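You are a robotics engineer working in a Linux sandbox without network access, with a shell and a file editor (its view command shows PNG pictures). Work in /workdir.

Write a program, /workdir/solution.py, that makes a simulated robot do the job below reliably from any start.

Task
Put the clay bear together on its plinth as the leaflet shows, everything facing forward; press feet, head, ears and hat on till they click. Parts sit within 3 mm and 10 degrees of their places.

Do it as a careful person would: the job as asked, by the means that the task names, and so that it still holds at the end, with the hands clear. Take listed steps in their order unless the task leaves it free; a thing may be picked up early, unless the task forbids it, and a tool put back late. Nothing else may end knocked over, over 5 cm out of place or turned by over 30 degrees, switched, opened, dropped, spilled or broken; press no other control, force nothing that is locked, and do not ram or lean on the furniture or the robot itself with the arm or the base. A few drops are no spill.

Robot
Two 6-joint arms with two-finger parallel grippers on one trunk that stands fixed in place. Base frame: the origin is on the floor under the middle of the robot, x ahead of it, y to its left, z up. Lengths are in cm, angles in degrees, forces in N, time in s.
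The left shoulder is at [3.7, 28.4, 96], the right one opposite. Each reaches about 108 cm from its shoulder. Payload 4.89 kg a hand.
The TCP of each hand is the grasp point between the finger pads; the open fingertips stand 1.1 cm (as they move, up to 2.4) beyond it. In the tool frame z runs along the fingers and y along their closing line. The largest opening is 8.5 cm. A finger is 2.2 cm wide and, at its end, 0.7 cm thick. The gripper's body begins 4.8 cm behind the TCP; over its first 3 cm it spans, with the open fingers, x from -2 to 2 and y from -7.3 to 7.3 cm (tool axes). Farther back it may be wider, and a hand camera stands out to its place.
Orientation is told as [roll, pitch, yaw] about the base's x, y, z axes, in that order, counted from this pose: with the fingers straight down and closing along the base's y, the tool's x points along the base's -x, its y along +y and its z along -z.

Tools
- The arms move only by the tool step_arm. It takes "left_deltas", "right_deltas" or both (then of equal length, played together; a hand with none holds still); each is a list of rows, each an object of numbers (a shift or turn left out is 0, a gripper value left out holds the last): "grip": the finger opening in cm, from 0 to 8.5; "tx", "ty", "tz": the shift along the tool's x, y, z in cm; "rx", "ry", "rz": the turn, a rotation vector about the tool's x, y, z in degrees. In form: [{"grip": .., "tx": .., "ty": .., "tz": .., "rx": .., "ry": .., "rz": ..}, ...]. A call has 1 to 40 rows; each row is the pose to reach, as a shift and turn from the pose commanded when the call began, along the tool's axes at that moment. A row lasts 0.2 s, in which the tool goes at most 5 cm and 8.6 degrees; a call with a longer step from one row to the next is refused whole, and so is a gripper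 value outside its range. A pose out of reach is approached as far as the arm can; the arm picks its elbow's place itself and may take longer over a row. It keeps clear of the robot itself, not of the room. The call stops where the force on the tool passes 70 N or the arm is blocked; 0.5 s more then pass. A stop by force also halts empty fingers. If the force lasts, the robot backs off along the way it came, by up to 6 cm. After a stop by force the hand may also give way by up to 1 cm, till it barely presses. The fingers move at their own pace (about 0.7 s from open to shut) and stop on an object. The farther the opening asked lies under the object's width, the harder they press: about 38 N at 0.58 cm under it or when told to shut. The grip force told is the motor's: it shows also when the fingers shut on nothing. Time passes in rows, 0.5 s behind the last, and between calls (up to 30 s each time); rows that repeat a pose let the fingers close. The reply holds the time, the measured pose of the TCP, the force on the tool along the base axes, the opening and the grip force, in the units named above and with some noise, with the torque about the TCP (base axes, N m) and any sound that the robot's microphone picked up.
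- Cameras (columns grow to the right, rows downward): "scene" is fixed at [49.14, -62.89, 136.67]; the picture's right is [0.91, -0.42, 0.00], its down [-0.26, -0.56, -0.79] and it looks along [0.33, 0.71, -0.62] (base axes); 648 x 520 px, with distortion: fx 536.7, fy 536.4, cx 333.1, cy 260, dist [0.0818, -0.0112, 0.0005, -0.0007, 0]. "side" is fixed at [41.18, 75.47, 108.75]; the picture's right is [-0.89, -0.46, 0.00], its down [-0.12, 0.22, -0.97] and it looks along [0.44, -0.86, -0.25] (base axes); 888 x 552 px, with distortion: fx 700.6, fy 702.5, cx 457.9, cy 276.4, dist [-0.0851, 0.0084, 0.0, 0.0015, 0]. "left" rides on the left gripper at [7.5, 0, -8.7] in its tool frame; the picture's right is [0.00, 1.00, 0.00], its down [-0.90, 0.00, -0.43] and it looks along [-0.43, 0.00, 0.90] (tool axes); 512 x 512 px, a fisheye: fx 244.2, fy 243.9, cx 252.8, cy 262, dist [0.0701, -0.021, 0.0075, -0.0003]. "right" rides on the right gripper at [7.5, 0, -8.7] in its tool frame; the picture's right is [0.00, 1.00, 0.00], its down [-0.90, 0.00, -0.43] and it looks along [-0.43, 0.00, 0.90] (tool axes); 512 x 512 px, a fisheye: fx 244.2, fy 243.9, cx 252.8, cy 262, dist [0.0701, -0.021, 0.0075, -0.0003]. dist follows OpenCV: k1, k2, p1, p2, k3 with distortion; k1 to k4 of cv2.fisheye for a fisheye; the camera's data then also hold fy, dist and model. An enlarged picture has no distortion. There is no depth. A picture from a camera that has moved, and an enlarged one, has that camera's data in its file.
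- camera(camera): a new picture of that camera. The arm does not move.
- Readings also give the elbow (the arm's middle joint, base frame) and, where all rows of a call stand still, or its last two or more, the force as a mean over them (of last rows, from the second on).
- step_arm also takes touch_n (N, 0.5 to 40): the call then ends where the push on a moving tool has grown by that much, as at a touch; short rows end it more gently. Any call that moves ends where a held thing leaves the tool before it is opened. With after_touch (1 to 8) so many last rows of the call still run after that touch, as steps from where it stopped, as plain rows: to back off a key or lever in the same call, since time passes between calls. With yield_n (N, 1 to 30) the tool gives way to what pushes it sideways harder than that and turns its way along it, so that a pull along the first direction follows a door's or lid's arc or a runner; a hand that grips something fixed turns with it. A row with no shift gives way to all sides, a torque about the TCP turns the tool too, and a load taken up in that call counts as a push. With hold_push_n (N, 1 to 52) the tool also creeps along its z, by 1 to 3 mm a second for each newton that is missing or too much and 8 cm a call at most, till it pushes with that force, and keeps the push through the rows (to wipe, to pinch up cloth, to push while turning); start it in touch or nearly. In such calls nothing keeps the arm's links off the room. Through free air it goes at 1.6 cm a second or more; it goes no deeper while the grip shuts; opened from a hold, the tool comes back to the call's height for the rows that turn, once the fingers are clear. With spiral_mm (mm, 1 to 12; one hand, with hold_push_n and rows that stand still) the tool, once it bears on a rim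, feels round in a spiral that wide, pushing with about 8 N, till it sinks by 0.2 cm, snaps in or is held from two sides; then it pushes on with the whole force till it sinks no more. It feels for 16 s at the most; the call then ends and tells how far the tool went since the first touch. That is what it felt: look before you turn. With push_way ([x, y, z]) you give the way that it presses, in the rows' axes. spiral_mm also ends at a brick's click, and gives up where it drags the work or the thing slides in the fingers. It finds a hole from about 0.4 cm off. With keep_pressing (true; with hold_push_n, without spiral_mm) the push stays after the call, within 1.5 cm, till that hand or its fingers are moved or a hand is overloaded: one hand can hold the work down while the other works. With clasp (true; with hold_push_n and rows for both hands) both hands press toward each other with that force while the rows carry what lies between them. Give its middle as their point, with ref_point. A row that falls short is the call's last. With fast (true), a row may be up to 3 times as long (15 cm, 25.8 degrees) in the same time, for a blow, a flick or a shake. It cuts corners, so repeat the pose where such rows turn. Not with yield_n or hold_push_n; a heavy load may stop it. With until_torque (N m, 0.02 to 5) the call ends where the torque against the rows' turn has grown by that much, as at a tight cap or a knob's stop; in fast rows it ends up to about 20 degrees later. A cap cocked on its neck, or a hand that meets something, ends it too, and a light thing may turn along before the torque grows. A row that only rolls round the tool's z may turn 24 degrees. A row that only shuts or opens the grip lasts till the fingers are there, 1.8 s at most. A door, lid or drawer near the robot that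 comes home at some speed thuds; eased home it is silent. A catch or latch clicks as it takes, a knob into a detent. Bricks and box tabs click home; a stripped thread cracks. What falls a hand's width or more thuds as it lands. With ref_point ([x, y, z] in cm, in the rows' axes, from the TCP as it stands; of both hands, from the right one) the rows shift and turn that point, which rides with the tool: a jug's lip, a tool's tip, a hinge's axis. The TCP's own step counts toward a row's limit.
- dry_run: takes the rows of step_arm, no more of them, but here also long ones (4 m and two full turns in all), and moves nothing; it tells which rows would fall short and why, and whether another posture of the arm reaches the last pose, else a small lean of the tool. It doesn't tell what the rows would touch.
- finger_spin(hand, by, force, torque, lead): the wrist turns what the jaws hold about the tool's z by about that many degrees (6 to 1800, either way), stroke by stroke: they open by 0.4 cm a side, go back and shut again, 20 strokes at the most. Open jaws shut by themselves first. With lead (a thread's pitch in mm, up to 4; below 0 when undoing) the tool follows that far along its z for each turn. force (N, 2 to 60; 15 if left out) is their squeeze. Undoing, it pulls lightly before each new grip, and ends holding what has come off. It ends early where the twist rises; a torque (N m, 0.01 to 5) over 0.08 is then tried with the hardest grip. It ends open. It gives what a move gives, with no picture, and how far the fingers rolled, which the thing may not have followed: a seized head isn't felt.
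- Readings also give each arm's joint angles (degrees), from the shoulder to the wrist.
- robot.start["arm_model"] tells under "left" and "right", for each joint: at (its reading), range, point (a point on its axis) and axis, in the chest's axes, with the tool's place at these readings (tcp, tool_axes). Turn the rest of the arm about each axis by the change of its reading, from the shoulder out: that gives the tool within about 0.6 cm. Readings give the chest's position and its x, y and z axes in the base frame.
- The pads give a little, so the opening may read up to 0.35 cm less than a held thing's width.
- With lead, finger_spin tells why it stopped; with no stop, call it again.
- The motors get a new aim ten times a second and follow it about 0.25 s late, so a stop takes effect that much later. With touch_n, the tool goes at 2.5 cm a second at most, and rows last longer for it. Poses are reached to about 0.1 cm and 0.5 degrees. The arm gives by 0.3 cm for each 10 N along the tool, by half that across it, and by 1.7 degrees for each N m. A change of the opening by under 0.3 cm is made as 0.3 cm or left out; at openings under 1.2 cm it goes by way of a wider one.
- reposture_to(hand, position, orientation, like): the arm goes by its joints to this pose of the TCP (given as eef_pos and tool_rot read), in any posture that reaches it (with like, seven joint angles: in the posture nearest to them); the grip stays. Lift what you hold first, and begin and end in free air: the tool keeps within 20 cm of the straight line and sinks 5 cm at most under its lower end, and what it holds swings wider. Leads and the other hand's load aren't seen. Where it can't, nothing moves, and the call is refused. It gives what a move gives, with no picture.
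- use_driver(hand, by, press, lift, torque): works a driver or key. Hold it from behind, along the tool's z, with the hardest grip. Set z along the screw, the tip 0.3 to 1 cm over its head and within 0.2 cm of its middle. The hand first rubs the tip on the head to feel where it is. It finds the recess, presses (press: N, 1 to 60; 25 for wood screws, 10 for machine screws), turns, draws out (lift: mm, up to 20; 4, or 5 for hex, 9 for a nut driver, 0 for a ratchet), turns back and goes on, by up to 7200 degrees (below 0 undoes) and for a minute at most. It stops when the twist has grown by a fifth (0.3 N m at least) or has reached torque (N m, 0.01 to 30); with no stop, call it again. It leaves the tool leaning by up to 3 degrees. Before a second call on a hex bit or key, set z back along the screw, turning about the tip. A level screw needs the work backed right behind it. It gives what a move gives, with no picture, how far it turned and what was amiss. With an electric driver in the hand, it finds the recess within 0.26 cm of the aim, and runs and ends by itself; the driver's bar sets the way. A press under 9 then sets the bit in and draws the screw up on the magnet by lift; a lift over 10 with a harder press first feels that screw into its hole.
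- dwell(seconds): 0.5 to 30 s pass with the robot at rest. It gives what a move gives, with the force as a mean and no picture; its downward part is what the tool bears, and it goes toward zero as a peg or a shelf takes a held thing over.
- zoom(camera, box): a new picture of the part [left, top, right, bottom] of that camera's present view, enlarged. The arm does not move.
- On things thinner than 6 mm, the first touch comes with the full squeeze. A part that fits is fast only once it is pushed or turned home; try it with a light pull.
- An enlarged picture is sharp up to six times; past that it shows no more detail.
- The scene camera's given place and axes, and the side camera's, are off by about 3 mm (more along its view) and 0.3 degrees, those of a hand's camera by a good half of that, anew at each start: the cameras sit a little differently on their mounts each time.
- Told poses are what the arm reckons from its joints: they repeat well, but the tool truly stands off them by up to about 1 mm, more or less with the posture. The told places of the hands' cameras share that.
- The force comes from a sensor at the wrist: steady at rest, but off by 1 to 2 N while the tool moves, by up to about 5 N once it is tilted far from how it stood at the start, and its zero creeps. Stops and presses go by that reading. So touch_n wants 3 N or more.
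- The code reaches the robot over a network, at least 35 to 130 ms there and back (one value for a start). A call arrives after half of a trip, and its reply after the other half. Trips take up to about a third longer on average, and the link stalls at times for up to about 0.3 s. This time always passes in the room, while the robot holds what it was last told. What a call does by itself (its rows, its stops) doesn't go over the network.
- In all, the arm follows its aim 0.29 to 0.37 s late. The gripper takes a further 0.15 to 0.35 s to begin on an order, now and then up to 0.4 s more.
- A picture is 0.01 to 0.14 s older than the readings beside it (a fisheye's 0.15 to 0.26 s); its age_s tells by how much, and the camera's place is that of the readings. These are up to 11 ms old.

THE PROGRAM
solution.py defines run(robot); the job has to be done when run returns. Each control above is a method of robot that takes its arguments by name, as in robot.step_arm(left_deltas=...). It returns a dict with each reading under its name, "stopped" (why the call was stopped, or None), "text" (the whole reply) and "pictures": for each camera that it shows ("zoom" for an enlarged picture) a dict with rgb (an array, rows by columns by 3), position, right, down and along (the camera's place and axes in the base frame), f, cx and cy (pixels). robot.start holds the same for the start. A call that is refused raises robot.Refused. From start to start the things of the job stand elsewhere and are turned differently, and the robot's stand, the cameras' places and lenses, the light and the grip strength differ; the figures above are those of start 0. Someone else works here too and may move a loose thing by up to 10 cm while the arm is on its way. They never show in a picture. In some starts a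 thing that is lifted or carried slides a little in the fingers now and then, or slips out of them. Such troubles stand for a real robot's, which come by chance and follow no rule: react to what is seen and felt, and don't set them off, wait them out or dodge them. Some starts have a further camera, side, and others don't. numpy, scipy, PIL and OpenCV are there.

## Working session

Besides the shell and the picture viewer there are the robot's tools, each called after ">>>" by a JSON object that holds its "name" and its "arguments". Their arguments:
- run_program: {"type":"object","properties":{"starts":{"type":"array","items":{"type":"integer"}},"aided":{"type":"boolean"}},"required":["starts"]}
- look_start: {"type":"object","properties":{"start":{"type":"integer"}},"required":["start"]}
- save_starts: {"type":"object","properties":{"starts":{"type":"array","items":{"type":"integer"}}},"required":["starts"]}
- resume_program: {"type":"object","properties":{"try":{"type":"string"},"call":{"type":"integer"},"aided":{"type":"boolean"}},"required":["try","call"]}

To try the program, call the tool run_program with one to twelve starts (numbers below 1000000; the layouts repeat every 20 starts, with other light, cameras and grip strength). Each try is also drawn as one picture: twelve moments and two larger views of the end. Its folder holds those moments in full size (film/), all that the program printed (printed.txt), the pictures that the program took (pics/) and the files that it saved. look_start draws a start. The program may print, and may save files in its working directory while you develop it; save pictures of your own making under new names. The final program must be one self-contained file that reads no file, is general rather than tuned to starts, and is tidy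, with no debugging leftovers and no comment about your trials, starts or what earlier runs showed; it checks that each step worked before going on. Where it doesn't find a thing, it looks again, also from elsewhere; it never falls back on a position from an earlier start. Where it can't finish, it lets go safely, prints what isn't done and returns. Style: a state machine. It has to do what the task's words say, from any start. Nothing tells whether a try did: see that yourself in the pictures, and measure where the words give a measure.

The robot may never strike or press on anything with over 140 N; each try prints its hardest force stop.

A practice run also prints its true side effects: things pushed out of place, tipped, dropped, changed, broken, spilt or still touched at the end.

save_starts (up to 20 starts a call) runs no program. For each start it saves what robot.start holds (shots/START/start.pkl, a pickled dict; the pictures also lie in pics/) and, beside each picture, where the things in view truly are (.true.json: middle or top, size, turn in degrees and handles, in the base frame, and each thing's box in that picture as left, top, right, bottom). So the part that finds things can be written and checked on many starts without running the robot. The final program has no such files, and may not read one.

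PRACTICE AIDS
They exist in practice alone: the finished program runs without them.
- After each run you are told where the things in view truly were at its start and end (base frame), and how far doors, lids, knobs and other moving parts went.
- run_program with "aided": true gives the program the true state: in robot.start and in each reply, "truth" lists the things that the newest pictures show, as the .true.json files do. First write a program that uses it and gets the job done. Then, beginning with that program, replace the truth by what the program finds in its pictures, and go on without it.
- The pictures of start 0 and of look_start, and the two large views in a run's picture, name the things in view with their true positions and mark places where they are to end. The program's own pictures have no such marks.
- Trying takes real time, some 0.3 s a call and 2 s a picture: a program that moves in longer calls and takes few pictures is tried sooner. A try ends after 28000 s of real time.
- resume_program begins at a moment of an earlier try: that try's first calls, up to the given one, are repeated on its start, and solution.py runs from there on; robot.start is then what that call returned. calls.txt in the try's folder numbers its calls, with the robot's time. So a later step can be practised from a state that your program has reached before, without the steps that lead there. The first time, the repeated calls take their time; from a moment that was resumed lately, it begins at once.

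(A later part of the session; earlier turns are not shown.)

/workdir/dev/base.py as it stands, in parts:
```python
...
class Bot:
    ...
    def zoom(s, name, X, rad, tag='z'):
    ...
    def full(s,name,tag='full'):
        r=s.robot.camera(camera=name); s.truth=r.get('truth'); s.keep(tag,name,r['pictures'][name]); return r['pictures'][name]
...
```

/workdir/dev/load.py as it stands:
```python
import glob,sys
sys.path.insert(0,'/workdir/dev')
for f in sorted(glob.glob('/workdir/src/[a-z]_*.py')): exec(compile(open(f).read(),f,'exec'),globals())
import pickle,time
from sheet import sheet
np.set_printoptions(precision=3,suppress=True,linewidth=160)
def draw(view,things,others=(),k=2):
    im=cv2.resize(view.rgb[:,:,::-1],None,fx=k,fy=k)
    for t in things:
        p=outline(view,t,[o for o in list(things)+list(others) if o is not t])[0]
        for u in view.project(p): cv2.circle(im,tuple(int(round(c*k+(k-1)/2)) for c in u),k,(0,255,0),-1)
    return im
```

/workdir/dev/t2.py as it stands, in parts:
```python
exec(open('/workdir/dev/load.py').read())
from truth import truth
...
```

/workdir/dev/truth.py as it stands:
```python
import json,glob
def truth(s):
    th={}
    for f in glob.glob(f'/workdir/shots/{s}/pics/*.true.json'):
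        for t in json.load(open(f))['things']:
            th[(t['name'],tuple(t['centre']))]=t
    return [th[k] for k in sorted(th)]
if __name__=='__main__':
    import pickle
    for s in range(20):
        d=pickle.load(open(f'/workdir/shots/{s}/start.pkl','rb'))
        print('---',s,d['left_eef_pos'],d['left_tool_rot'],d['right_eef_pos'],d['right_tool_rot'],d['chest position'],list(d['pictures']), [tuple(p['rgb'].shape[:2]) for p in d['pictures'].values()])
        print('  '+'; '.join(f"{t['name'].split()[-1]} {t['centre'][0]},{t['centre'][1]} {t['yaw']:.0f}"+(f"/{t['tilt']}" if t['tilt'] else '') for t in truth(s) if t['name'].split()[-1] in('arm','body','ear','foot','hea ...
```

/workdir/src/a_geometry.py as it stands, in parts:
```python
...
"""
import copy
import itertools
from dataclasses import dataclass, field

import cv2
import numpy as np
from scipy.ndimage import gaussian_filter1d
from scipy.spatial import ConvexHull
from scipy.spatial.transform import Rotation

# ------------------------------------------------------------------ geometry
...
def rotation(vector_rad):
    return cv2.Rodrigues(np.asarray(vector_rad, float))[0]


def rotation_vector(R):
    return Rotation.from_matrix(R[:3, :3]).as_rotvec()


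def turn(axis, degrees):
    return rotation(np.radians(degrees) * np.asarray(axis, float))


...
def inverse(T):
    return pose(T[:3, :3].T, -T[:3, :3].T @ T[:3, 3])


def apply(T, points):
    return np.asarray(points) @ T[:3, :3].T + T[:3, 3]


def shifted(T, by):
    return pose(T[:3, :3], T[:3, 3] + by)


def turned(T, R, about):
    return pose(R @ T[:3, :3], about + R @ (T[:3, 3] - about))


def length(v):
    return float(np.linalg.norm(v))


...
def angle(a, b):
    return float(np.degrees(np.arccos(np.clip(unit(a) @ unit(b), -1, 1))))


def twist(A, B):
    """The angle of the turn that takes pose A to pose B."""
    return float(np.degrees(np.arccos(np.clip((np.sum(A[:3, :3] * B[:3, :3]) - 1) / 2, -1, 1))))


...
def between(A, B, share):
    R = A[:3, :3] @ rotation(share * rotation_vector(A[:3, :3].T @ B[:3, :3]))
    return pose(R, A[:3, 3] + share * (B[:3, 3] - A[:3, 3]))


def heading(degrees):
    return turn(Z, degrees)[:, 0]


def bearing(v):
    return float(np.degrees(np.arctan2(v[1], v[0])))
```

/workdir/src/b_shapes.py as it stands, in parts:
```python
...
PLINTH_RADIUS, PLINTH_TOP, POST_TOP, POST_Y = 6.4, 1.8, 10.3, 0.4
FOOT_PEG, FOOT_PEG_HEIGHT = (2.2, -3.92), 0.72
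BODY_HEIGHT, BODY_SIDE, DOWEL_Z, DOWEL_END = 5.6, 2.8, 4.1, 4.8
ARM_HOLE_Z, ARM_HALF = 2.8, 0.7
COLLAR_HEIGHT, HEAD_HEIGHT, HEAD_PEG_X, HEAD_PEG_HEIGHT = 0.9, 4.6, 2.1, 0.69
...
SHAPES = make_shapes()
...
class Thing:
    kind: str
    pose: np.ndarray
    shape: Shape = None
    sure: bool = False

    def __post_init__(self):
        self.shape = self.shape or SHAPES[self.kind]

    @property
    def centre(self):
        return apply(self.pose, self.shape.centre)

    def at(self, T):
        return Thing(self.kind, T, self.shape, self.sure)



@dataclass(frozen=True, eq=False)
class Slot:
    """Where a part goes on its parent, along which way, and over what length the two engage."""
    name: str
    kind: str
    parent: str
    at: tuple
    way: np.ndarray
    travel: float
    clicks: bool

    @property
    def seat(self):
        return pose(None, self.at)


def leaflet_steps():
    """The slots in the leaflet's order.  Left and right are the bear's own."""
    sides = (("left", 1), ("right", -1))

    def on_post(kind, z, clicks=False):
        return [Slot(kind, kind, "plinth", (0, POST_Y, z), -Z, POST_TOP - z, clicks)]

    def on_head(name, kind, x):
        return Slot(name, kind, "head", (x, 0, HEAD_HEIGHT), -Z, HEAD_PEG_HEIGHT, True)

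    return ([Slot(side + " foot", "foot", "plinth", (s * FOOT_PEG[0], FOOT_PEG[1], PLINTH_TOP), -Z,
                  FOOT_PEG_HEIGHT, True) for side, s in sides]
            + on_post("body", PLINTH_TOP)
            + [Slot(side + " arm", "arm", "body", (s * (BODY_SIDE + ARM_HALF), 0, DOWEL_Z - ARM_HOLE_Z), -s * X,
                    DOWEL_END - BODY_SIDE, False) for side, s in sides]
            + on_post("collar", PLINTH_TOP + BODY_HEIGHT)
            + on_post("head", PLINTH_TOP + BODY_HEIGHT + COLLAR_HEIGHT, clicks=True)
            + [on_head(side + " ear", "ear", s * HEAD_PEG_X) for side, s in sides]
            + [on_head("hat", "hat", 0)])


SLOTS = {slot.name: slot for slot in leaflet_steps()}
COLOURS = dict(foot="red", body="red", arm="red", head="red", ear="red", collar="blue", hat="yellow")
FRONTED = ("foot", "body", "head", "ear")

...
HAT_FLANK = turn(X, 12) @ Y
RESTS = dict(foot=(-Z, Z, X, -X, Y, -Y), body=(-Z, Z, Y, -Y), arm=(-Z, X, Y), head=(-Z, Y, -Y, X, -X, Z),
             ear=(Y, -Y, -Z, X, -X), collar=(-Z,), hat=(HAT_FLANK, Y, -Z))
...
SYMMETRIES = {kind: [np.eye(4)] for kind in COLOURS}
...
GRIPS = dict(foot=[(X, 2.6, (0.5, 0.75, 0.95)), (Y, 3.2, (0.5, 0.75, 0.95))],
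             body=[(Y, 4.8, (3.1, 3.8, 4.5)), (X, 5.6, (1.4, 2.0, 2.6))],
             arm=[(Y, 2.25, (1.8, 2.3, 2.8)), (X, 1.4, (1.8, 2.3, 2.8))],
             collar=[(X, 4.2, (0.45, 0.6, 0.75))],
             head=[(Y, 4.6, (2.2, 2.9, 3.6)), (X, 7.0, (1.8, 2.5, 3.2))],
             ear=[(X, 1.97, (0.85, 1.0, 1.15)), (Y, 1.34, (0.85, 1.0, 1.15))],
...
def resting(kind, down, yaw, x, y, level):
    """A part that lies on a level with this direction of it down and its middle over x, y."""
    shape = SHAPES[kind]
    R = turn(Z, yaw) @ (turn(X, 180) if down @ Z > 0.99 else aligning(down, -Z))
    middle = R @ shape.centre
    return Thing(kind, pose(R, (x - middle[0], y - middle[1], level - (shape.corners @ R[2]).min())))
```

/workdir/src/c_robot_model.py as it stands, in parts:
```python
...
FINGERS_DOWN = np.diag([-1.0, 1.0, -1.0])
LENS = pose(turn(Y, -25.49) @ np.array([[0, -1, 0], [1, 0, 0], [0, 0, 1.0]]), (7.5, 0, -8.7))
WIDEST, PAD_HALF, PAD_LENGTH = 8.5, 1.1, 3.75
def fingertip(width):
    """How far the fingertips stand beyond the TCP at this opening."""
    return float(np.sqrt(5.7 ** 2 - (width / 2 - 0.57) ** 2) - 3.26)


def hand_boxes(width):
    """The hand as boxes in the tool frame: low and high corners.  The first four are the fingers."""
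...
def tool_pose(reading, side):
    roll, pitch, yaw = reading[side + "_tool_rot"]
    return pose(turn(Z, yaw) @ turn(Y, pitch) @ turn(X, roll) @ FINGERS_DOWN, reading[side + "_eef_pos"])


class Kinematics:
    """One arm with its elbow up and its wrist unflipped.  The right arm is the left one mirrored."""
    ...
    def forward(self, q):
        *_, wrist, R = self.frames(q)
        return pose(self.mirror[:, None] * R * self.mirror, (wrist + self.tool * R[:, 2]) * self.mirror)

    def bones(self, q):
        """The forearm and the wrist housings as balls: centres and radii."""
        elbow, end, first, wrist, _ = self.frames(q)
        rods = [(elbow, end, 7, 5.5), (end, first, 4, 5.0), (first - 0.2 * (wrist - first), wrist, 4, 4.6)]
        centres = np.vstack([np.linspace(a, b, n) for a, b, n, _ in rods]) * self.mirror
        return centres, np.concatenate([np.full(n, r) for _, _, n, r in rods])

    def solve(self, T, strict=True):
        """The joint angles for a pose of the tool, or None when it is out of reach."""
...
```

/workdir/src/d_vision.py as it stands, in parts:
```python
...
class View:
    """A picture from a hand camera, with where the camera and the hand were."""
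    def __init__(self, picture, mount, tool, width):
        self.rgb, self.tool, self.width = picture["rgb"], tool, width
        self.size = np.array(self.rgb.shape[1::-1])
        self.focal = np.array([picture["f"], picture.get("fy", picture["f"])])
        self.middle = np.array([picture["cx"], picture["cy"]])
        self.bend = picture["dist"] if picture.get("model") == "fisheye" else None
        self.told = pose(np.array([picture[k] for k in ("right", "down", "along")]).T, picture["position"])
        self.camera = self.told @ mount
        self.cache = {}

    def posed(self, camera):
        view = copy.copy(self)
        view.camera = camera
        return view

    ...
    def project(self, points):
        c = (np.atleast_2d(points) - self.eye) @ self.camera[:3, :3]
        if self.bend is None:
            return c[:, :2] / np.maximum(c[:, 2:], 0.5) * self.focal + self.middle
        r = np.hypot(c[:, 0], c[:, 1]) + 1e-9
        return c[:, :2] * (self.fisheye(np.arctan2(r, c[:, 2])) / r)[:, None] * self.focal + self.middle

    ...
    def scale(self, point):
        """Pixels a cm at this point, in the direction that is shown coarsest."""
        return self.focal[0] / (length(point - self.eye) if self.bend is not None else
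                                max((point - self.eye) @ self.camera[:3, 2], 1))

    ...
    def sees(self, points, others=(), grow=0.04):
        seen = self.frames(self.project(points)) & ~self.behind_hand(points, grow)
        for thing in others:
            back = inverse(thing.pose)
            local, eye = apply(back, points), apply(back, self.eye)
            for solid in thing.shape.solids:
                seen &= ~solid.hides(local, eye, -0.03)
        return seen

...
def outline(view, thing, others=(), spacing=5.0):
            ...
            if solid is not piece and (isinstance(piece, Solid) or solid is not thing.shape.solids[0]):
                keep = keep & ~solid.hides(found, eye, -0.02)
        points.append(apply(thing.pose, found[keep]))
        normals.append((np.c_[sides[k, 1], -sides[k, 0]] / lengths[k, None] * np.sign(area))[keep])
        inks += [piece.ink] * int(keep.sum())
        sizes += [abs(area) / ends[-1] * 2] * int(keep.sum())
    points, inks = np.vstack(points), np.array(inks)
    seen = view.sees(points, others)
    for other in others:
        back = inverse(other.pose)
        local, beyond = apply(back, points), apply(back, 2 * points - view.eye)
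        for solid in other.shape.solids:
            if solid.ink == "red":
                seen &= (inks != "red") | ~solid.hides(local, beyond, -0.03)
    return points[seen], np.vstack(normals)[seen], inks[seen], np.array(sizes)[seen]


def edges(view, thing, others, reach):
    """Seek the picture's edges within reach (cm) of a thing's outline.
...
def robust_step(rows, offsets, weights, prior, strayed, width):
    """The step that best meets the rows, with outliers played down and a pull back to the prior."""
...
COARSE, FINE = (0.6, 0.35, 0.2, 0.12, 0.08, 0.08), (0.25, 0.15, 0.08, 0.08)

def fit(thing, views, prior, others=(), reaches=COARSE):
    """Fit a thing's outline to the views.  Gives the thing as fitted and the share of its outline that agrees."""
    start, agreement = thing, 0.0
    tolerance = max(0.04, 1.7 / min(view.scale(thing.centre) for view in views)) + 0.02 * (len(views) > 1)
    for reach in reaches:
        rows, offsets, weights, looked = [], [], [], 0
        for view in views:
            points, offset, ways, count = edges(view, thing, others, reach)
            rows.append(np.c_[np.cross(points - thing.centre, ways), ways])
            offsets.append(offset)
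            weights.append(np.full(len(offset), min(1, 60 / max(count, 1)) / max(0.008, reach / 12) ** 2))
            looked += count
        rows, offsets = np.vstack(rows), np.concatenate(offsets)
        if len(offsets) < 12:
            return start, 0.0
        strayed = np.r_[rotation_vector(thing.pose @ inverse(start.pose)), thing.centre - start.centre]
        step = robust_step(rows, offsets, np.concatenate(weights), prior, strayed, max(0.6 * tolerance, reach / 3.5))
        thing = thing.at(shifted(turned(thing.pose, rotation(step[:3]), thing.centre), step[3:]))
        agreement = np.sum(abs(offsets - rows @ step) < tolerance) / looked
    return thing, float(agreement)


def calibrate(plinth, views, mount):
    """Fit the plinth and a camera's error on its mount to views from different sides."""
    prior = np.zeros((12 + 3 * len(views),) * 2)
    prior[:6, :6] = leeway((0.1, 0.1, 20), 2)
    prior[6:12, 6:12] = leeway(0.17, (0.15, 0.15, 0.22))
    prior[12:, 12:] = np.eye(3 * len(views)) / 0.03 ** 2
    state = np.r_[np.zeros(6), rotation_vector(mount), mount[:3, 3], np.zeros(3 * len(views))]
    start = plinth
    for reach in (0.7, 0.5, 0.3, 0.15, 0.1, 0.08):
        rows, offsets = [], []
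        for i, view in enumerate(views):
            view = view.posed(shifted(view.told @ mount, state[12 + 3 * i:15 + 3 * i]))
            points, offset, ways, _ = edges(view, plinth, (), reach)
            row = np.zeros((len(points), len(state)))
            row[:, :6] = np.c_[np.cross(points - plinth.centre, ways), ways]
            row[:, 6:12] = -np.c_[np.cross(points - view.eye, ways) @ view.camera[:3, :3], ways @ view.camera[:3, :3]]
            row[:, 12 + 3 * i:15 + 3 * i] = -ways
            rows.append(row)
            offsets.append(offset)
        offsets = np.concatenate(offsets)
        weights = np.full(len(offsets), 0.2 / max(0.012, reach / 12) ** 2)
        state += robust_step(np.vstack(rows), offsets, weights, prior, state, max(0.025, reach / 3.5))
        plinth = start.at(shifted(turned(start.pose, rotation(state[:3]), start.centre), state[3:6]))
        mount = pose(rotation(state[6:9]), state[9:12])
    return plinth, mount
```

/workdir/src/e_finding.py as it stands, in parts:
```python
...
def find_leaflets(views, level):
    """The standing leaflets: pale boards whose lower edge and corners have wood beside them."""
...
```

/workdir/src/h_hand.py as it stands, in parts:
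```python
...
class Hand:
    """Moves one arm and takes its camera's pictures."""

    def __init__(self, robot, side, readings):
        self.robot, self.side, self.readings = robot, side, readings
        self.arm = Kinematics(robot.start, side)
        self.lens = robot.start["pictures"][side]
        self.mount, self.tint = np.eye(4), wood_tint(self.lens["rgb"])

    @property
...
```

View /workdir/view/s.png

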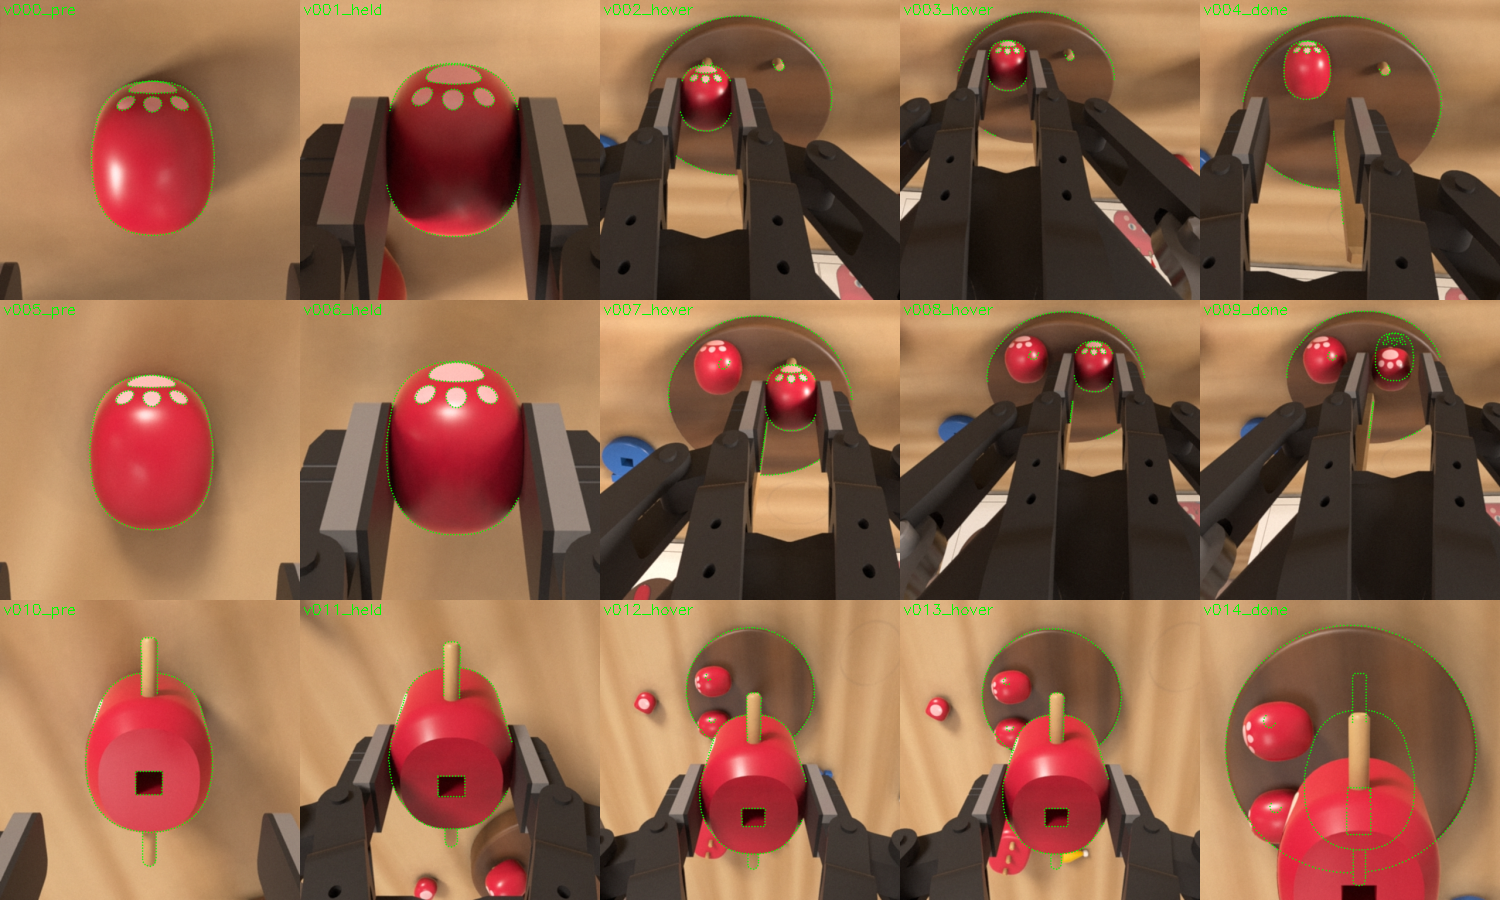

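```bash
cd /workdir && python3 - <<'EOF'
import re
p='src/a_geometry.py'; s=open(p).read()
s=s.replace('''import copy
import itertools
from dataclasses import dataclass, field
''','''import copy
import itertools
from dataclasses import dataclass
from enum import Enum
''')
s=s.replace('''from scipy.spatial import ConvexHull
''','''from scipy.spatial import ConvexHull
from scipy.spatial.distance import cdist
''')
s=s.replace('''def turned(T, R, about):''','''def backed(T, cm):
    """A pose of the tool, drawn back along its fingers."""
    return shifted(T, -cm * T[:3, 2])


def turned(T, R, about):''')
s=s.replace('''def heading(degrees):''','''def distance(A, B):
    return length(A[:3, 3] - B[:3, 3])


def straight(A, B, cm):
    """The poses on the line from A to B, at most so many cm apart."""
    n = int(max(distance(A, B) / cm, twist(A, B) / 5)) + 1
    return [between(A, B, (i + 1) / n) for i in range(n)]


def heading(degrees):''')
open(p,'w').write(s)

p='src/b_shapes.py'; s=open(p).read()
s=s.replace('''    def at(self, T):
        return Thing(self.kind, T, self.shape, self.sure)


''','''    @property
    def corners(self):
        return apply(self.pose, self.shape.corners)

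    def at(self, T):
        return Thing(self.kind, T, self.shape, self.sure)

''')
a=s.index('@dataclass(frozen=True, eq=False)\nclass Slot'); b=s.index('SLOTS = {')
s=s[:a]+'''@dataclass(frozen=True, eq=False)
class Slot:
    """A peg on a parent: its root, the way a part goes onto it, its length, and the mouth of the part's hole."""
    name: str
    kind: str
    parent: str
    root: tuple
    way: np.ndarray
    travel: float
    clicks: bool
    mouth: tuple = (0, 0, 0)

    @property
    def seat(self):
        return pose(None, np.subtract(self.root, self.mouth))

    @property
    def tip(self):
        return self.root - self.travel * self.way


def leaflet_steps():
    """The slots in the leaflet's order.  Left and right are the bear's own."""
    sides = (("left", 1), ("right", -1))

    def on_post(kind, z, clicks=False):
        return [Slot(kind, kind, "plinth", (0, POST_Y, z), -Z, POST_TOP - z, clicks)]

    def on_head(name, kind, x):
        return Slot(name, kind, "head", (x, 0, HEAD_HEIGHT), -Z, HEAD_PEG_HEIGHT, True)

    return ([Slot(side + " foot", "foot", "plinth", (s * FOOT_PEG[0], FOOT_PEG[1], PLINTH_TOP), -Z,
                  FOOT_PEG_HEIGHT, True) for side, s in sides]
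            + on_post("body", PLINTH_TOP)
            + [Slot(side + " arm", "arm", "body", (s * BODY_SIDE, 0, DOWEL_Z), -s * X, DOWEL_END - BODY_SIDE,
                    False, (-s * ARM_HALF, 0, ARM_HOLE_Z)) for side, s in sides]
            + on_post("collar", PLINTH_TOP + BODY_HEIGHT)
            + on_post("head", PLINTH_TOP + BODY_HEIGHT + COLLAR_HEIGHT, clicks=True)
            + [on_head(side + " ear", "ear", s * HEAD_PEG_X) for side, s in sides]
            + [on_head("hat", "hat", 0)])


'''+s[b:]
s=s.rstrip('\n')+'\n\n\n'
open(p,'w').write(s)

p='src/d_vision.py'; s=open(p).read()
s=s.replace('''        self.camera = self.told @ mount
        self.cache = {}''','''        self.camera = self.told @ mount
        self.held, self.cache = [], {}''')
s=s.replace('''        for thing in others:
            back = inverse(thing.pose)
            local, eye = apply(back, points), apply(back, self.eye)''','''        for thing in (*others, *self.held):
            back = inverse(thing.pose)
            local, eye = apply(back, points), apply(back, self.eye)''')
s=s.replace('''    for other in others:
        back = inverse(other.pose)''','''    for other in (*others, *view.held):
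        back = inverse(other.pose)''')
a=s.index('def fit('); b=s.index('def calibrate(')
s=s[:a]+'''def fit(thing, views, prior, others=(), reaches=COARSE, riders=()):
    """Fit a thing's outline to the views, along with those of the riders that are fixed to it.

    Gives the thing as fitted and the share of the outlines that agrees with the pictures.
    """
    start, agreement = thing, 0.0
    tolerance = max(0.04, 1.7 / min(view.scale(thing.centre) for view in views)) + 0.02 * (len(views) > 1)
    for reach in reaches:
        group = [thing] + [rider.at(thing.pose @ inverse(start.pose) @ rider.pose) for rider in riders]
        rows, offsets, weights, looked = [], [], [], 0
        for view, member in itertools.product(views, group):
            points, offset, ways, count = edges(view, member, [*others, *without(group, member)], reach)
            rows.append(np.c_[np.cross(points - thing.centre, ways), ways])
            offsets.append(offset)
            weights.append(np.full(len(offset), min(1, 60 / max(count, 1)) / max(0.008, reach / 12) ** 2))
            looked += count
        rows, offsets = np.vstack(rows), np.concatenate(offsets)
        if len(offsets) < 12:
            return start, 0.0
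        strayed = np.r_[rotation_vector(thing.pose @ inverse(start.pose)), thing.centre - start.centre]
        step = robust_step(rows, offsets, np.concatenate(weights), prior, strayed, max(0.6 * tolerance, reach / 3.5))
        thing = thing.at(shifted(turned(thing.pose, rotation(step[:3]), thing.centre), step[3:]))
        agreement = np.sum(abs(offsets - rows @ step) < tolerance) / looked
    return thing, float(agreement)


'''+s[b:]
s=s.rstrip('\n')+'\n\n\n'
open(p,'w').write(s)

p='src/b_shapes.py'; s=open(p).read()
s=s.replace('''        return Thing(self.kind, T, self.shape, self.sure)

''','''        return Thing(self.kind, T, self.shape, self.sure)


def without(things, one):
    return [thing for thing in things if thing is not one]

''')
open(p,'w').write(s)
EOF
git mv -f src/h_hand.py src/f_hand.py 2>/dev/null || mv src/h_hand.py src/f_hand.py
cat > src/f_hand.py <<'EOF'
# --------------------------------------------------------------------- a hand

class Trouble(Exception):
    """A step did not go as planned; the state machine looks again and goes on from what it finds."""


class Hand:
    """Moves one arm, takes its camera's pictures and keeps track of what it holds."""

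    def __init__(self, robot, side, readings):
        self.robot, self.side, self.readings = robot, side, readings
        self.arm = Kinematics(robot.start, side)
        self.lens = robot.start["pictures"][side]
        self.outward = self.arm.mirror[1]
        self.rest = pose(turn(Z, -28 * self.outward) @ turn(Y, -25) @ FINGERS_DOWN,
                         np.add(robot.start["chest position"], (44, 42 * self.outward, 12)))
        self.mount, self.calibrated = np.eye(4), False
        self.held, self.clicked = None, False

    @property
    def pose(self):
        return tool_pose(self.readings, self.side)

    @property
    def width(self):
        return self.readings[self.side + "_width"]

    @property
    def pinches(self):
        """Whether the fingers press on something between them."""
        return self.readings[self.side + "_finger_force"] > 5 and self.width > 0.4

    def load(self, tool=None):
        """The held part where it is in the room, or would be with this pose of the tool."""
        return self.held.at((self.pose if tool is None else tool) @ self.held.pose)

    def placing(self, T):
        """The pose of the tool that brings the held part to this pose."""
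        return T @ inverse(self.held.pose)

    def balls(self, tool):
        """The arm and the hand as balls, for the other arm to keep clear of."""
        centres, radii = self.arm.bones(self.arm.solve(tool, strict=False))
        return np.vstack([centres, apply(tool, [(0, 0, -2), (2, 0, -10), (0, 0, -18)])]), np.r_[radii, 8, 9, 6] + 4

    def send(self, rows, **options):
        reply = self.robot.step_arm(**{self.side + "_deltas": rows}, **options)
        self.readings.update(reply)
        for sound in str(reply.get("heard") or "").replace(",", " ").split():
            self.clicked = {"snap": True, "click": True, "pop": False}.get(sound, self.clicked)
        return reply["stopped"]

    def follow(self, poses, grip=None, **options):
        """Go through these poses, one a row.  Gives why the hand stopped short, or None."""
        while poses:
            origin, rows = self.pose, []
            for T in itertools.takewhile(lambda T: twist(origin, T) < 150, poses[:40]):
                step = inverse(origin) @ T
                values = np.r_[step[:3, 3], np.degrees(rotation_vector(step))]
                rows.append(dict(zip(("tx", "ty", "tz", "rx", "ry", "rz"), values.tolist())))
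            if grip is not None:
                rows = [dict(row, grip=float(np.clip(grip, 0, WIDEST))) for row in rows]
            stopped, poses = self.send(rows, **options), poses[len(rows):]
            if stopped:
                return stopped
        return None

    def line(self, goal, cm=1.0, **options):
        """Go straight to a pose at so many cm a row, and settle there."""
        return self.follow(straight(self.pose, goal, cm) + [goal] * 2, **options)

    def grip(self, width):
        self.send([{"grip": float(np.clip(width, 0, WIDEST))}])

    def view(self, picture):
        view = View(picture, self.mount, self.pose, self.width)
        view.held = [self.load()] if self.held else []
        return view

    def wide(self):
        return self.view(self.robot.camera(camera=self.side)["pictures"][self.side])

    def aimed(self, tool=None):
        """What the camera would have in view from this pose of the tool; no picture is taken."""
        tool = self.pose if tool is None else tool
        view = View(self.lens, self.mount, tool, self.width).posed(tool @ LENS @ self.mount)
        view.held = [self.load(tool)] if self.held else []
        return view

    def close_up(self, points, border=1.0):
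        """An enlarged picture that holds these points with a border (cm) round them."""
        lens = self.aimed()
        pixels = lens.project(points)
        room = border * lens.focal[0] / np.linalg.norm(np.atleast_2d(points) - lens.eye, axis=1).min()
        low, high = pixels.min(0) - room, pixels.max(0) + room
        half = np.clip((high - low).max() / 2, 42, 170)
        middle = np.clip((low + high) / 2, half + 8, lens.size - half - 8)
        box = [int(v) for v in (*(middle - half), *(middle + half))]
        return self.view(self.robot.zoom(camera=self.side, box=box)["pictures"]["zoom"])


EOF
cat > src/g_room.py <<'EOF'
# ------------------------------------------------------------------- the room

WORK_RADIUS = 56


class Room:
    """What is known of the table and the things on it."""

    def __init__(self):
        self.level = self.plinth = None
        self.mounted = {}  # slot name -> pose of the part in the plinth's frame
        self.loose, self.leaflets = [], []
        self.unclear = []  # places of things that are seen but not yet made out
        self.ground = []  # places that are known to be table

    def part(self, name):
        return self.plinth if name == "plinth" else Thing(SLOTS[name].kind, self.plinth.pose @ self.mounted[name])

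    def figure(self, but=None):
        return [self.part(name) for name in ("plinth", *self.mounted) if name != but] if self.plinth else []

    def things(self):
        return self.figure() + self.loose + self.leaflets

    def near(self, point, but=None):
        """The things that may stand in a close view of this point."""
        return [thing for thing in without(self.figure() + self.loose, but) if length(thing.centre - point) < 18]

    def seat(self, slot):
        return self.part(slot.parent).pose @ slot.seat

    def way(self, slot):
        return self.part(slot.parent).pose[:3, :3] @ slot.way

    def due(self):
        """The open slots of the leaflet's first unfinished step."""
        todo = [slot for slot in SLOTS.values() if slot.name not in self.mounted]
        return [slot for slot in todo if slot.kind == todo[0].kind]

    def lacks(self, colour):
        """Whether a part of this colour is still to be found."""
        wanted = sum(COLOURS[slot.kind] == colour for slot in SLOTS.values())
        return sum(COLOURS.get(thing.kind) == colour and thing.sure for thing in self.loose) \
            + sum(COLOURS[SLOTS[name].kind] == colour for name in self.mounted) < wanted

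    def misfit(self, slot, part):
        """How a part stands to its seat: cm still to go, cm beside the peg, degrees turned."""
        seat, way = self.seat(slot), self.way(slot)
        off = apply(seat, slot.mouth) - min((apply(part.pose @ S, slot.mouth) for S in SYMMETRIES[slot.kind]),
                                            key=lambda mouth: -mouth @ way)
        turned_by = angle(seat[:3, 2], part.pose[:3, 2]) if slot.kind == "hat" else \
            min(twist(seat, part.pose @ S) for S in SYMMETRIES[slot.kind])
        return float(off @ way), length(off - (off @ way) * way), turned_by

    def on_peg(self, slot, part):
        to_go, beside, turned_by = self.misfit(slot, part)
        return -0.5 < to_go < slot.travel - 0.25 and beside < 0.4 and turned_by < 40

    def space(self, but=None, arms=(), fine=False):
        """Everything that a hand has to keep clear of.  Off the work area it has to stay high."""
        balls = [(np.zeros((0, 3)), 0), *arms, (np.reshape(self.unclear, (-1, 3)), 4.5)]
        for things, margin in ((self.figure(), 0.08), (without(self.loose, but), 0.4), (self.leaflets, 1.3)):
            balls += [(apply(t.pose, t.shape.skin if fine else t.shape.sparse), margin + 0.3 * (not fine))
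                      for t in things]
        if self.plinth:
            fence = itertools.product(np.arange(-20, 41, 8), (-WORK_RADIUS - 10, WORK_RADIUS + 10), (5, 15))
            balls.append((np.array(list(fence)) + self.plinth.pose[:3, 3], 10))
        return Space(self.level or 0, np.vstack([points for points, _ in balls]),
                     np.concatenate([np.broadcast_to(radius, len(points)) for points, radius in balls]))

    def free_spots(self, part):
        """A few open places on the table, the handiest first."""
        ground = np.float32(self.ground)[:, :2]
        hull = cv2.convexHull(ground)
        grid = itertools.product(*(np.arange(low, high + 1, 2.0) for low, high in zip(ground.min(0), ground.max(0))))
        spots = np.array([spot for spot in grid if cv2.pointPolygonTest(hull, spot, True) > -1]).reshape(-1, 2)
        taken = np.vstack([apply(thing.pose, thing.shape.sparse) for thing in without(self.things(), part)])
        clear = cdist(spots, taken[:, :2]).min(1)
        score = np.minimum(clear, 12) - 0.1 * np.linalg.norm(spots - part.centre[:2], axis=1) \
            - 0.25 * abs(spots[:, 0] - 68) - 100 * (clear < part.shape.radius + 1)
        found = []
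        while len(found) < 4 and len(spots) and score.max() > -50:
            found.append(spots[score.argmax()])
            score[np.linalg.norm(spots - found[-1], axis=1) < 9] = -100
        return found


EOF
cat > src/h_planner.py <<'EOF'
# ------------------------------------------------------------------- planning

STANDOFF, LIFT, HOVER, TABLE_MARGIN = 6.0, 3.0, 1.6, 0.2
SLACK_ON_TABLE, SLACK_ON_FIGURE = 1.0, 0.5
ASIDES = np.arange(-0.9, 0.91, 0.1)


def outfit(width, held=None):
    """The hand's boxes, grown the more the farther they are from the fingertips, and one for the held part."""
    low, high = hand_boxes(width)
    grow = 0.05 * np.maximum(0, fingertip(width) - high[:, 2:] - 1)
    low, high = low - grow, high + grow
    if held:
        low, high = np.vstack([low, held.corners.min(0)]), np.vstack([high, held.corners.max(0)])
    return low, high


def lowest(T, boxes):
    """The height of the lowest corner of the boxes."""
    return T[2, 3] + np.minimum(boxes[0] * T[2, :3], boxes[1] * T[2, :3]).sum(1).min()


@dataclass
class Space:
    """The table's level, and balls that stand for the things on it."""
    level: float
    points: np.ndarray
    radii: np.ndarray

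    def around(self, point, reach):
        near = np.linalg.norm(self.points - point, axis=1) - self.radii < reach
        return Space(self.level, self.points[near], self.radii[near])

    def gap(self, arm, q, boxes, most=4.0):
        """The least room between the arm in this posture and anything else."""
        T, (centres, radii) = arm.forward(q), arm.bones(q)
        low, high = boxes
        local = (self.points - T[:3, 3]) @ T[:3, :3]
        near = np.maximum(low.min(0) - local, local - high.max(0)).max(1) < most + self.radii
        outside = np.maximum(low - local[near, None], local[near, None] - high).clip(0)
        tall = self.points[:, 2] + self.radii + most > (centres[:, 2] - radii).min()
        return min(lowest(T, boxes) - self.level, (centres[:, 2] - radii).min() - self.level - 1,
                   (np.linalg.norm(outside, axis=2) - self.radii[near, None]).min(initial=most),
                   (cdist(self.points[tall], centres) - self.radii[tall, None] - radii - 1).min(initial=most))

    def headway(self, T, boxes, most=3.0):
        """How far the hand, coming along its fingers, may go past this pose, for each of the shifts aside."""
        low, high = boxes
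        local, radii = (self.points - T[:3, 3]) @ T[:3, :3], self.radii[:, None]
        across = np.maximum(low[:, 1] - local[:, 1:2], local[:, 1:2] - high[:, 1]).clip(0)
        i, k = np.nonzero((across < radii) & (local[:, 2:] - radii < high[:, 2] + most)
                          & (local[:, 2:] + radii > low[:, 2] - STANDOFF)
                          & (local[:, :1] + radii > low[:, 0] - 1) & (local[:, :1] - radii < high[:, 0] + 1))
        x = local[i, :1] - ASIDES
        inside = radii[i] ** 2 - across[i, k, None] ** 2 - np.maximum(low[k, :1] - x, x - high[k, :1]).clip(0) ** 2
        room = np.where(inside > 0, local[i, 2:] - high[k, 2:] - np.sqrt(inside.clip(0)), most).min(0, initial=most)
        above = lowest(T, boxes) + ASIDES * T[2, 0] - self.level - TABLE_MARGIN
        return np.minimum(room, above / max(-T[2, 2], 1e-3))


class Grip:
    """One way of turning the hand to a part, with the fingertips level with the middle of what they should cover."""

    def __init__(self, kind, rank, closing, width, heights, swing):
        along = turn(closing, swing) @ -Z
        contacts = np.outer(heights, Z)
        self.kind, self.rank, self.width = kind, rank, width
        self.pose = pose(np.array([np.cross(closing, along), closing, along]).T,
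                         contacts.mean(0) - fingertip(width) * along)
        self.contacts = (contacts - contacts.mean(0)) @ self.pose[:3, :3]

    def deepest(self):
        """How far the fingertips should go past that middle at most, for each of the shifts aside."""
        skin = SHAPES[self.kind].skin
        own = Space(-1e3, skin, np.full(len(skin), 0.1)).headway(self.pose, outfit(self.width + 0.35))
        return np.minimum(own, self.contacts[:, 2].max() + 0.8)

    def cover(self, depths):
        """How well the pads lie on the part, from 0 to 1, for each of the shifts aside."""
        inside = np.minimum(PAD_HALF - abs(self.contacts[:, :1] - ASIDES), depths - self.contacts[:, 2:])
        return np.clip(inside / 0.5, 0, 1).mean(0)


GRIP_CHOICES = {kind: [Grip(kind, rank, sign * axis, width, heights, swing)
                       for rank, (axis, width, heights) in enumerate(ways)
                       for sign in (1, -1) for swing in np.arange(0, 360, 7.5)]
                for kind, ways in GRIPS.items()}


def strain(arm, T):
    """How awkward a pose is for an arm: stretched, near the wrist's dead point, or near the end of its roll."""
    q = arm.solve(T)
    if q is None:
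        return np.inf
    return max(0, 45 - q[2]) / 30 + max(0, abs(q[4] - 90) - 45) / 20 + max(0, abs(q[5]) - 155) / 20


class Station:
    """A pose at which a part is taken or left, and the way along which it comes to rest there."""

    def __init__(self, at, space, way=-Z, travel=LIFT, on_figure=False):
        self.at, self.way, self.travel, self.on_figure = at, way, travel, on_figure
        self.space, self.close = space, space.around(at[:3, 3], 26)
        self.slack = SLACK_ON_FIGURE if on_figure else SLACK_ON_TABLE
        self.depths = {}

    def lean(self, grip):
        return angle(self.at[:3, :3] @ grip.pose[:3, 2], -Z)

    def faces(self, grip):
        level = abs(self.at[2, :3] @ grip.pose[:3, 1]) < 0.3
        return level and self.lean(grip) < (100 if self.on_figure else 64)

    def cost(self, hand, grip):
        lean = self.lean(grip) / (110 if self.on_figure else 45)
        return lean ** 2 + strain(hand.arm, self.at @ grip.pose)

    def headway(self, grip):
        if grip not in self.depths:
            boxes = np.concatenate([outfit(grip.width), outfit(grip.width + self.slack)], 1)
            self.depths[grip] = self.close.headway(self.at @ grip.pose, boxes)
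        return self.depths[grip]

    def allows(self, hand, grasp, width, give=0.03):
        """Whether the arm gets there with the part, and away again without it."""
        T = self.at @ grasp
        moves = [(shifted(T, -share * self.travel * self.way), width) for share in (0, 0.25, 0.5, 1)]
        moves += [(T, width + self.slack), (backed(T, STANDOFF), width + self.slack)]
        postures = [(hand.arm.solve(tool), opening) for tool, opening in moves]
        return all(q is not None for q, _ in postures) and \
            all(self.space.gap(hand.arm, q, outfit(opening), 1) > -give for q, opening in postures)


@dataclass
class Plan:
    """Which hand takes which part, how, and where to: a slot, or else a pose on the table."""
    cost: float
    hand: Hand
    grasp: np.ndarray
    width: float
    goal: np.ndarray
    part: Thing = None
    slot: Slot = None


def cheapest(plans):
    return min(filter(None, plans), key=lambda plan: plan.cost, default=None)


class Planner:
    """Finds grips, viewpoints and free ways."""

    def __init__(self, room, hands):
        self.room, self.hands = room, hands
        self.random = np.random.default_rng(0)
        self.caprice = 0.0  # noise on the costs, so that a grip that keeps failing is not chosen for ever
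        self.own_depths = {}

    def other(self, hand):
        return without(self.hands, hand)[0]

    # Grips

    def slot_station(self, slot, space, symmetry=np.eye(4)):
        return Station(self.room.seat(slot) @ symmetry, space, self.room.way(slot), slot.travel + HOVER, True)

    def transfer(self, kind, source, target, bound=np.inf):
        """The best plan to take a part from one station to another."""
        options = []
        for grip in GRIP_CHOICES[kind]:
            if not (source.faces(grip) and target.faces(grip)):
                continue
            costs = [0.4 * grip.rank + source.cost(hand, grip) + target.cost(hand, grip)
                     + self.caprice * self.random.random() for hand in self.hands]
            if min(costs) >= bound:
                continue
            if grip not in self.own_depths:
                self.own_depths[grip] = grip.deepest()
            depths = np.min([self.own_depths[grip], source.headway(grip), target.headway(grip)], 0)
            covers = grip.cover(depths)
            flaws = 3 * (1 - covers) + 0.3 * abs(ASIDES)
            best = flaws.argmin()
            if covers[best] > 0.25:
                grasp = grip.pose @ pose(None, (ASIDES[best], 0, depths[best]))
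                options += [Plan(cost + flaws[best] + self.crossing(hand, source, target), hand, grasp, grip.width,
                                 target.at) for hand, cost in zip(self.hands, costs)]
        for plan in sorted(options, key=lambda plan: plan.cost):
            if plan.cost < bound and all(station.allows(plan.hand, plan.grasp, plan.width)
                                         and self.spares_other(plan.hand, station.at @ plan.grasp)
                                         for station in (source, target)):
                return plan
        return None

    def crossing(self, hand, *stations):
        """The cost of reaching across to the other arm's side, and of changing arms."""
        across = sum(max(0, -hand.outward * station.at[1, 3]) for station in stations)
        return across / 60 + 0.1 * (distance(hand.pose, hand.rest) < 2)

    def spares_other(self, hand, T):
        parked = Space(0, *self.other(hand).balls(self.other(hand).rest))
        return parked.gap(hand.arm, hand.arm.solve(T), outfit(WIDEST)) > 1

    def mounting(self, part, slots, space, bound=np.inf):
        """The best plan to put a part straight onto one of these slots."""
        best = None
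        for slot in slots:
            engaged = self.room.on_peg(slot, part)
            source = Station(part.pose, space, travel=0, on_figure=True) if engaged else Station(part.pose, space)
            for symmetry in SYMMETRIES[part.kind]:
                target = self.slot_station(slot, space, symmetry)
                if engaged and twist(part.pose, target.at) > 50:
                    continue
                plan = self.transfer(part.kind, source, target, bound)
                if plan:
                    plan.part, plan.slot, plan.goal = part, slot, symmetry
                    plan.cost -= 10 * engaged
                    best, bound = plan, plan.cost
        return best

    def rest_poses(self, part, downs, yaws=30):
        """Poses in which the part could lie on open places of the table."""
        spots = self.room.free_spots(part)
        return [[resting(part.kind, down, yaw, *spot, self.room.level) for yaw in range(0, 360, yaws)]
                for down in downs for spot in spots]

    def restaging(self, part, slots, space):
        """The best plan to lay a part down so that it can be mounted from there, or at least lies more upright."""
        source, usual = Station(part.pose, space), RESTS[part.kind][0]
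        best, tilt = None, angle(part.pose[2, :3], -usual)
        for batch in self.rest_poses(part, RESTS[part.kind]):
            for lying in batch:
                move = self.transfer(part.kind, source, Station(lying.pose, space), best.cost if best else np.inf)
                if not move:
                    continue
                onward = self.mounting(lying, slots, space, best.cost - move.cost if best else np.inf)
                if onward or angle(lying.pose[2, :3], -usual) < tilt - 30 or not slots:
                    move.part, move.cost = part, move.cost + (onward.cost if onward else 20 * bool(slots))
                    best = cheapest([best, move])
            if best and best.cost < 5:
                break
        return best

    def next_move(self):
        """Mount a part that is due; else lay it down better; else take a neighbour out of its way."""
        slots = self.room.due()
        parts = [part for part in self.room.loose if part.kind == slots[0].kind]
        spaces = {part: self.room.space(but=part, fine=True) for part in self.room.loose}
        plan = cheapest(self.mounting(part, slots, spaces[part]) for part in parts)
        if not plan or plan.cost > 6:
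            plan = cheapest([plan] + [self.restaging(part, slots, spaces[part]) for part in parts])
        neighbours = sorted(((length(other.centre - part.centre), other) for part in parts
                             for other in without(self.room.loose, part)), key=lambda pair: pair[0])
        for apart, other in neighbours:
            if not plan and apart < 14:
                plan = self.restaging(other, [], spaces[other])
        return plan

    def can_mount(self, hand, slot):
        """Whether the part can be mounted the way it is held now."""
        station = self.slot_station(slot, self.room.space(fine=True))
        return station.allows(hand, inverse(hand.held.pose), hand.width, give=0.079)

    def setting_down(self, hand, wish=None):
        """A pose on the table for the held part: the one wished for, or the nearest that the hand can give it."""
        load, space = hand.load(), self.room.space(fine=True)
        poses = [thing.pose for batch in self.rest_poses(load, RESTS[load.kind]) for thing in batch]
        usual = RESTS[load.kind][0]
        poses.sort(key=lambda T: twist(T, load.pose) + distance(T, load.pose) + angle(T[2, :3], -usual))
        for height, T in itertools.product((0.6, 2), ([] if wish is None else [wish]) + poses):
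            if hand.placing(T)[2, 2] < -0.4 and \
                    Station(shifted(T, height * Z), space).allows(hand, inverse(hand.held.pose), hand.width):
                return T
        return None

    def pressing(self, part):
        """A hand and a pose in which its shut fingertips lie on the top of a part."""
        top, space = apply(part.pose, part.shape.points[:, 2].max() * Z), self.room.space(but=part, fine=True)
        options = []
        for hand, lean, yaw in itertools.product(self.hands, (0, 10, 20), range(-150, 151, 30)):
            R = turn(Z, yaw) @ turn(Y, -lean) @ FINGERS_DOWN
            T = pose(R, top - fingertip(0) * R[:, 2])
            options.append((strain(hand.arm, shifted(T, LIFT * Z)) + lean / 10 + abs(yaw) / 200, hand, T))
        for cost, hand, T in sorted(options, key=lambda option: option[0]):
            if cost < np.inf and Station(shifted(T, -0.5 * Z), space, on_figure=True).allows(hand, np.eye(4), 0):
                return hand, T
        return None

    # Viewpoints

    def is_free(self, hand, T, space, width, room=0.6):
        q = hand.arm.solve(T)
        return q is not None and space.gap(hand.arm, q, outfit(width, hand.held)) > room and self.spares_other(hand, T)

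    def viewpoints(self, hands, point, bearings, lean, reach, but=()):
        """Hands and poses from which a point is in free view, looking along these bearings."""
        space = self.room.space()
        others = [thing for thing in self.room.things() if length(thing.centre - point) > 1 and thing.kind not in but]
        for yaw, farther, hand in itertools.product(bearings, (0, 5, 10), hands):
            R = turn(Z, yaw) @ turn(Y, -lean) @ FINGERS_DOWN
            T = pose(R, point - (reach + farther) * R @ turn(Y, -15) @ Z - R @ LENS[:3, 3])
            if self.is_free(hand, T, space, WIDEST, 1.5) and hand.aimed(T).sees(point[None], others)[0]:
                yield hand, T

    def sighting(self, hand, slot):
        """A pose near the slot from which the camera sees the peg and its parent past the held part."""
        parent, way, space = self.room.part(slot.parent), self.room.way(slot), self.room.space()
        entry = shifted(hand.placing(self.room.seat(slot)), -slot.travel * way)
        points, tip = apply(parent.pose, parent.shape.sparse), apply(parent.pose, slot.tip)
        options = []
        for up, back, aside, inward in itertools.product((2, 4), (0, 3, 6), (0, 3, 6), (0, 4)):
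            T = shifted(backed(entry, back), -up * way - aside * entry[:3, 0] - inward * X)
            if self.is_free(hand, T, space, hand.width, 0.8):
                view = hand.aimed(T)
                halo = tip + 0.7 * np.vstack([np.eye(3), -np.eye(3)])
                clear = view.sees((tip - 0.1 * way)[None], self.room.figure())[0]
                options.append((clear + view.sees(halo).mean() + view.sees(points).mean()
                                - 0.04 * distance(T, entry), T))
        return max(options, key=lambda option: option[0], default=(0, None))[1]

    # Ways

    def passable(self, hand, corners, space, boxes):
        """Whether the arm keeps clear on its way through these postures.  It may be tight at the two ends."""
        arm = hand.arm
        counts = [int(sum(sweep(arm, a, b) * (1, 0.3)) / 0.7) + 1 for a, b in zip(corners, corners[1:])]
        path = np.vstack([np.linspace(a, b, n, endpoint=False) for a, b, n in zip(corners, corners[1:], counts)])
        first, last, i = space.gap(arm, corners[0], boxes), space.gap(arm, corners[-1], boxes), 1
        while i < len(path):
            need = min(1.0, first - 0.15 + 0.15 * max(0, i - 5), last - 0.15 + 0.15 * max(0, len(path) - i - 5))
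            gap = space.gap(arm, path[i], boxes)
            if gap < need:
                return False
            i += max(1, int((gap - 1) / 0.7))
        return True

    def route(self, hand, goal, width):
        """The poses, one a row, of a free way to the goal that keeps low but above any loose part."""
        arm, here, other = hand.arm, hand.pose, self.other(hand)
        space = self.room.space(arms=[other.balls(other.pose)])
        boxes = np.concatenate([outfit(hand.width, hand.held), outfit(width)], 1)
        if arm.solve(goal) is None:
            return None

        def raised(T, height):
            return shifted(T, max(0, space.level + height - lowest(T, boxes)) * Z)

        def detours():
            if distance(here, goal) < 14:
                yield []
            for height in (7, 10, 13, 16, 20, 26):
                yield [raised(here, height), raised(goal, height)]
                yield [raised(backed(here, 4), height), raised(backed(goal, 4), height)]
            for spread in np.linspace(3, 16, 150):
                ends = [raised(backed(T, self.random.uniform(0, 6)), self.random.uniform(5, 20)) for T in (here, goal)]
                yield [shifted(T, spread * self.random.normal((-0.5, 0, 0.3), (0.6, 0.8, 0.4))) for T in ends]

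        for vias in detours():
            corners = [arm.solve(T, strict=False) for T in (here, *vias, goal)]
            if any(q is None for q in corners):
                continue
            corners[1:-1] = [np.clip(q, *arm.limits.T) for q in corners[1:-1]]
            if self.passable(hand, corners, space, boxes):
                return [T for a, b in zip(corners, corners[1:]) for T in rows_between(arm, a, b)]
        return None


def sweep(arm, a, b):
    """A bound on how far the tool goes (cm) and turns (degrees) between two postures."""
    poses = [arm.forward(q) for q in np.linspace(a, b, 7)]
    return 6 * np.max([(distance(A, B), twist(A, B)) for A, B in zip(poses, poses[1:])], 0)


def rows_between(arm, a, b):
    """The poses from one posture to another, slowing down into the last."""
    n = int(max(*sweep(arm, a, b) / (3.0, 6.5), abs(a - b).max() / 7) + 0.98)
    return [arm.forward(a + (b - a) * share) for share in np.r_[np.arange(1, n) / n, 1 - 0.3 / n, 1, 1]] if n else []


EOF
cat > dev/p1.py <<'EOF'
exec(open('/workdir/dev/load.py').read())
from truth import truth
import json
class FakeRobot:
    def __init__(s,n): s.start=pickle.load(open(f'/workdir/shots/{n}/start.pkl','rb'))
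def true_thing(t):
    k=t['name'].split()[-1]
    if k=='ear': return resting('ear',Y,0,0,0,73.5).at(pose(turn(Z,t['yaw']+180)@turn(X,-90),np.array(t['centre'])-turn(Z,t['yaw']+180)@turn(X,-90)@SHAPES[k].centre))
    if k=='hat': return resting('hat',HAT_FLANK,t['yaw'],*t['centre'][:2],73.5)
    return resting(k,-Z,t['yaw'],*t['centre'][:2],73.5)
PL={2:(76.8,1),7:(81.8,11),18:(76.8,-4)}
def setup(n):
    r=FakeRobot(n); rd=dict(r.start); H=[Hand(r,s,rd) for s in('left','right')]; room=Room(); room.level=73.5
    T=truth(n); p=[t['centre'][:2] for t in T if 'plinth' in t['name']] or [PL[n]]
    room.plinth=Thing('plinth',pose(turn(Z,-90),(*p[0],73.5)))
    room.loose=[true_thing(t) for t in T if t['name'].split()[-1] in COLOURS and t['centre'][1]>-50]
    V=[View(r.start['pictures'][k],np.eye(4),tool_pose(r.start,k),8.5) for k in('left','right')]
    room.leaflets=find_leaflets(V,73.5); room.ground=[t.centre for t in room.loose+[room.plinth]]
    for h in H: put(h,h.rest,8.5)
    return room,H
def put(h,T,w=None):
    h.readings[h.side+'_eef_pos']=T[:3,3].tolist(); h.readings[h.side+'_tool_rot']=Rotation.from_matrix(T[:3,:3]@FINGERS_DOWN).as_euler('xyz',degrees=True).tolist()
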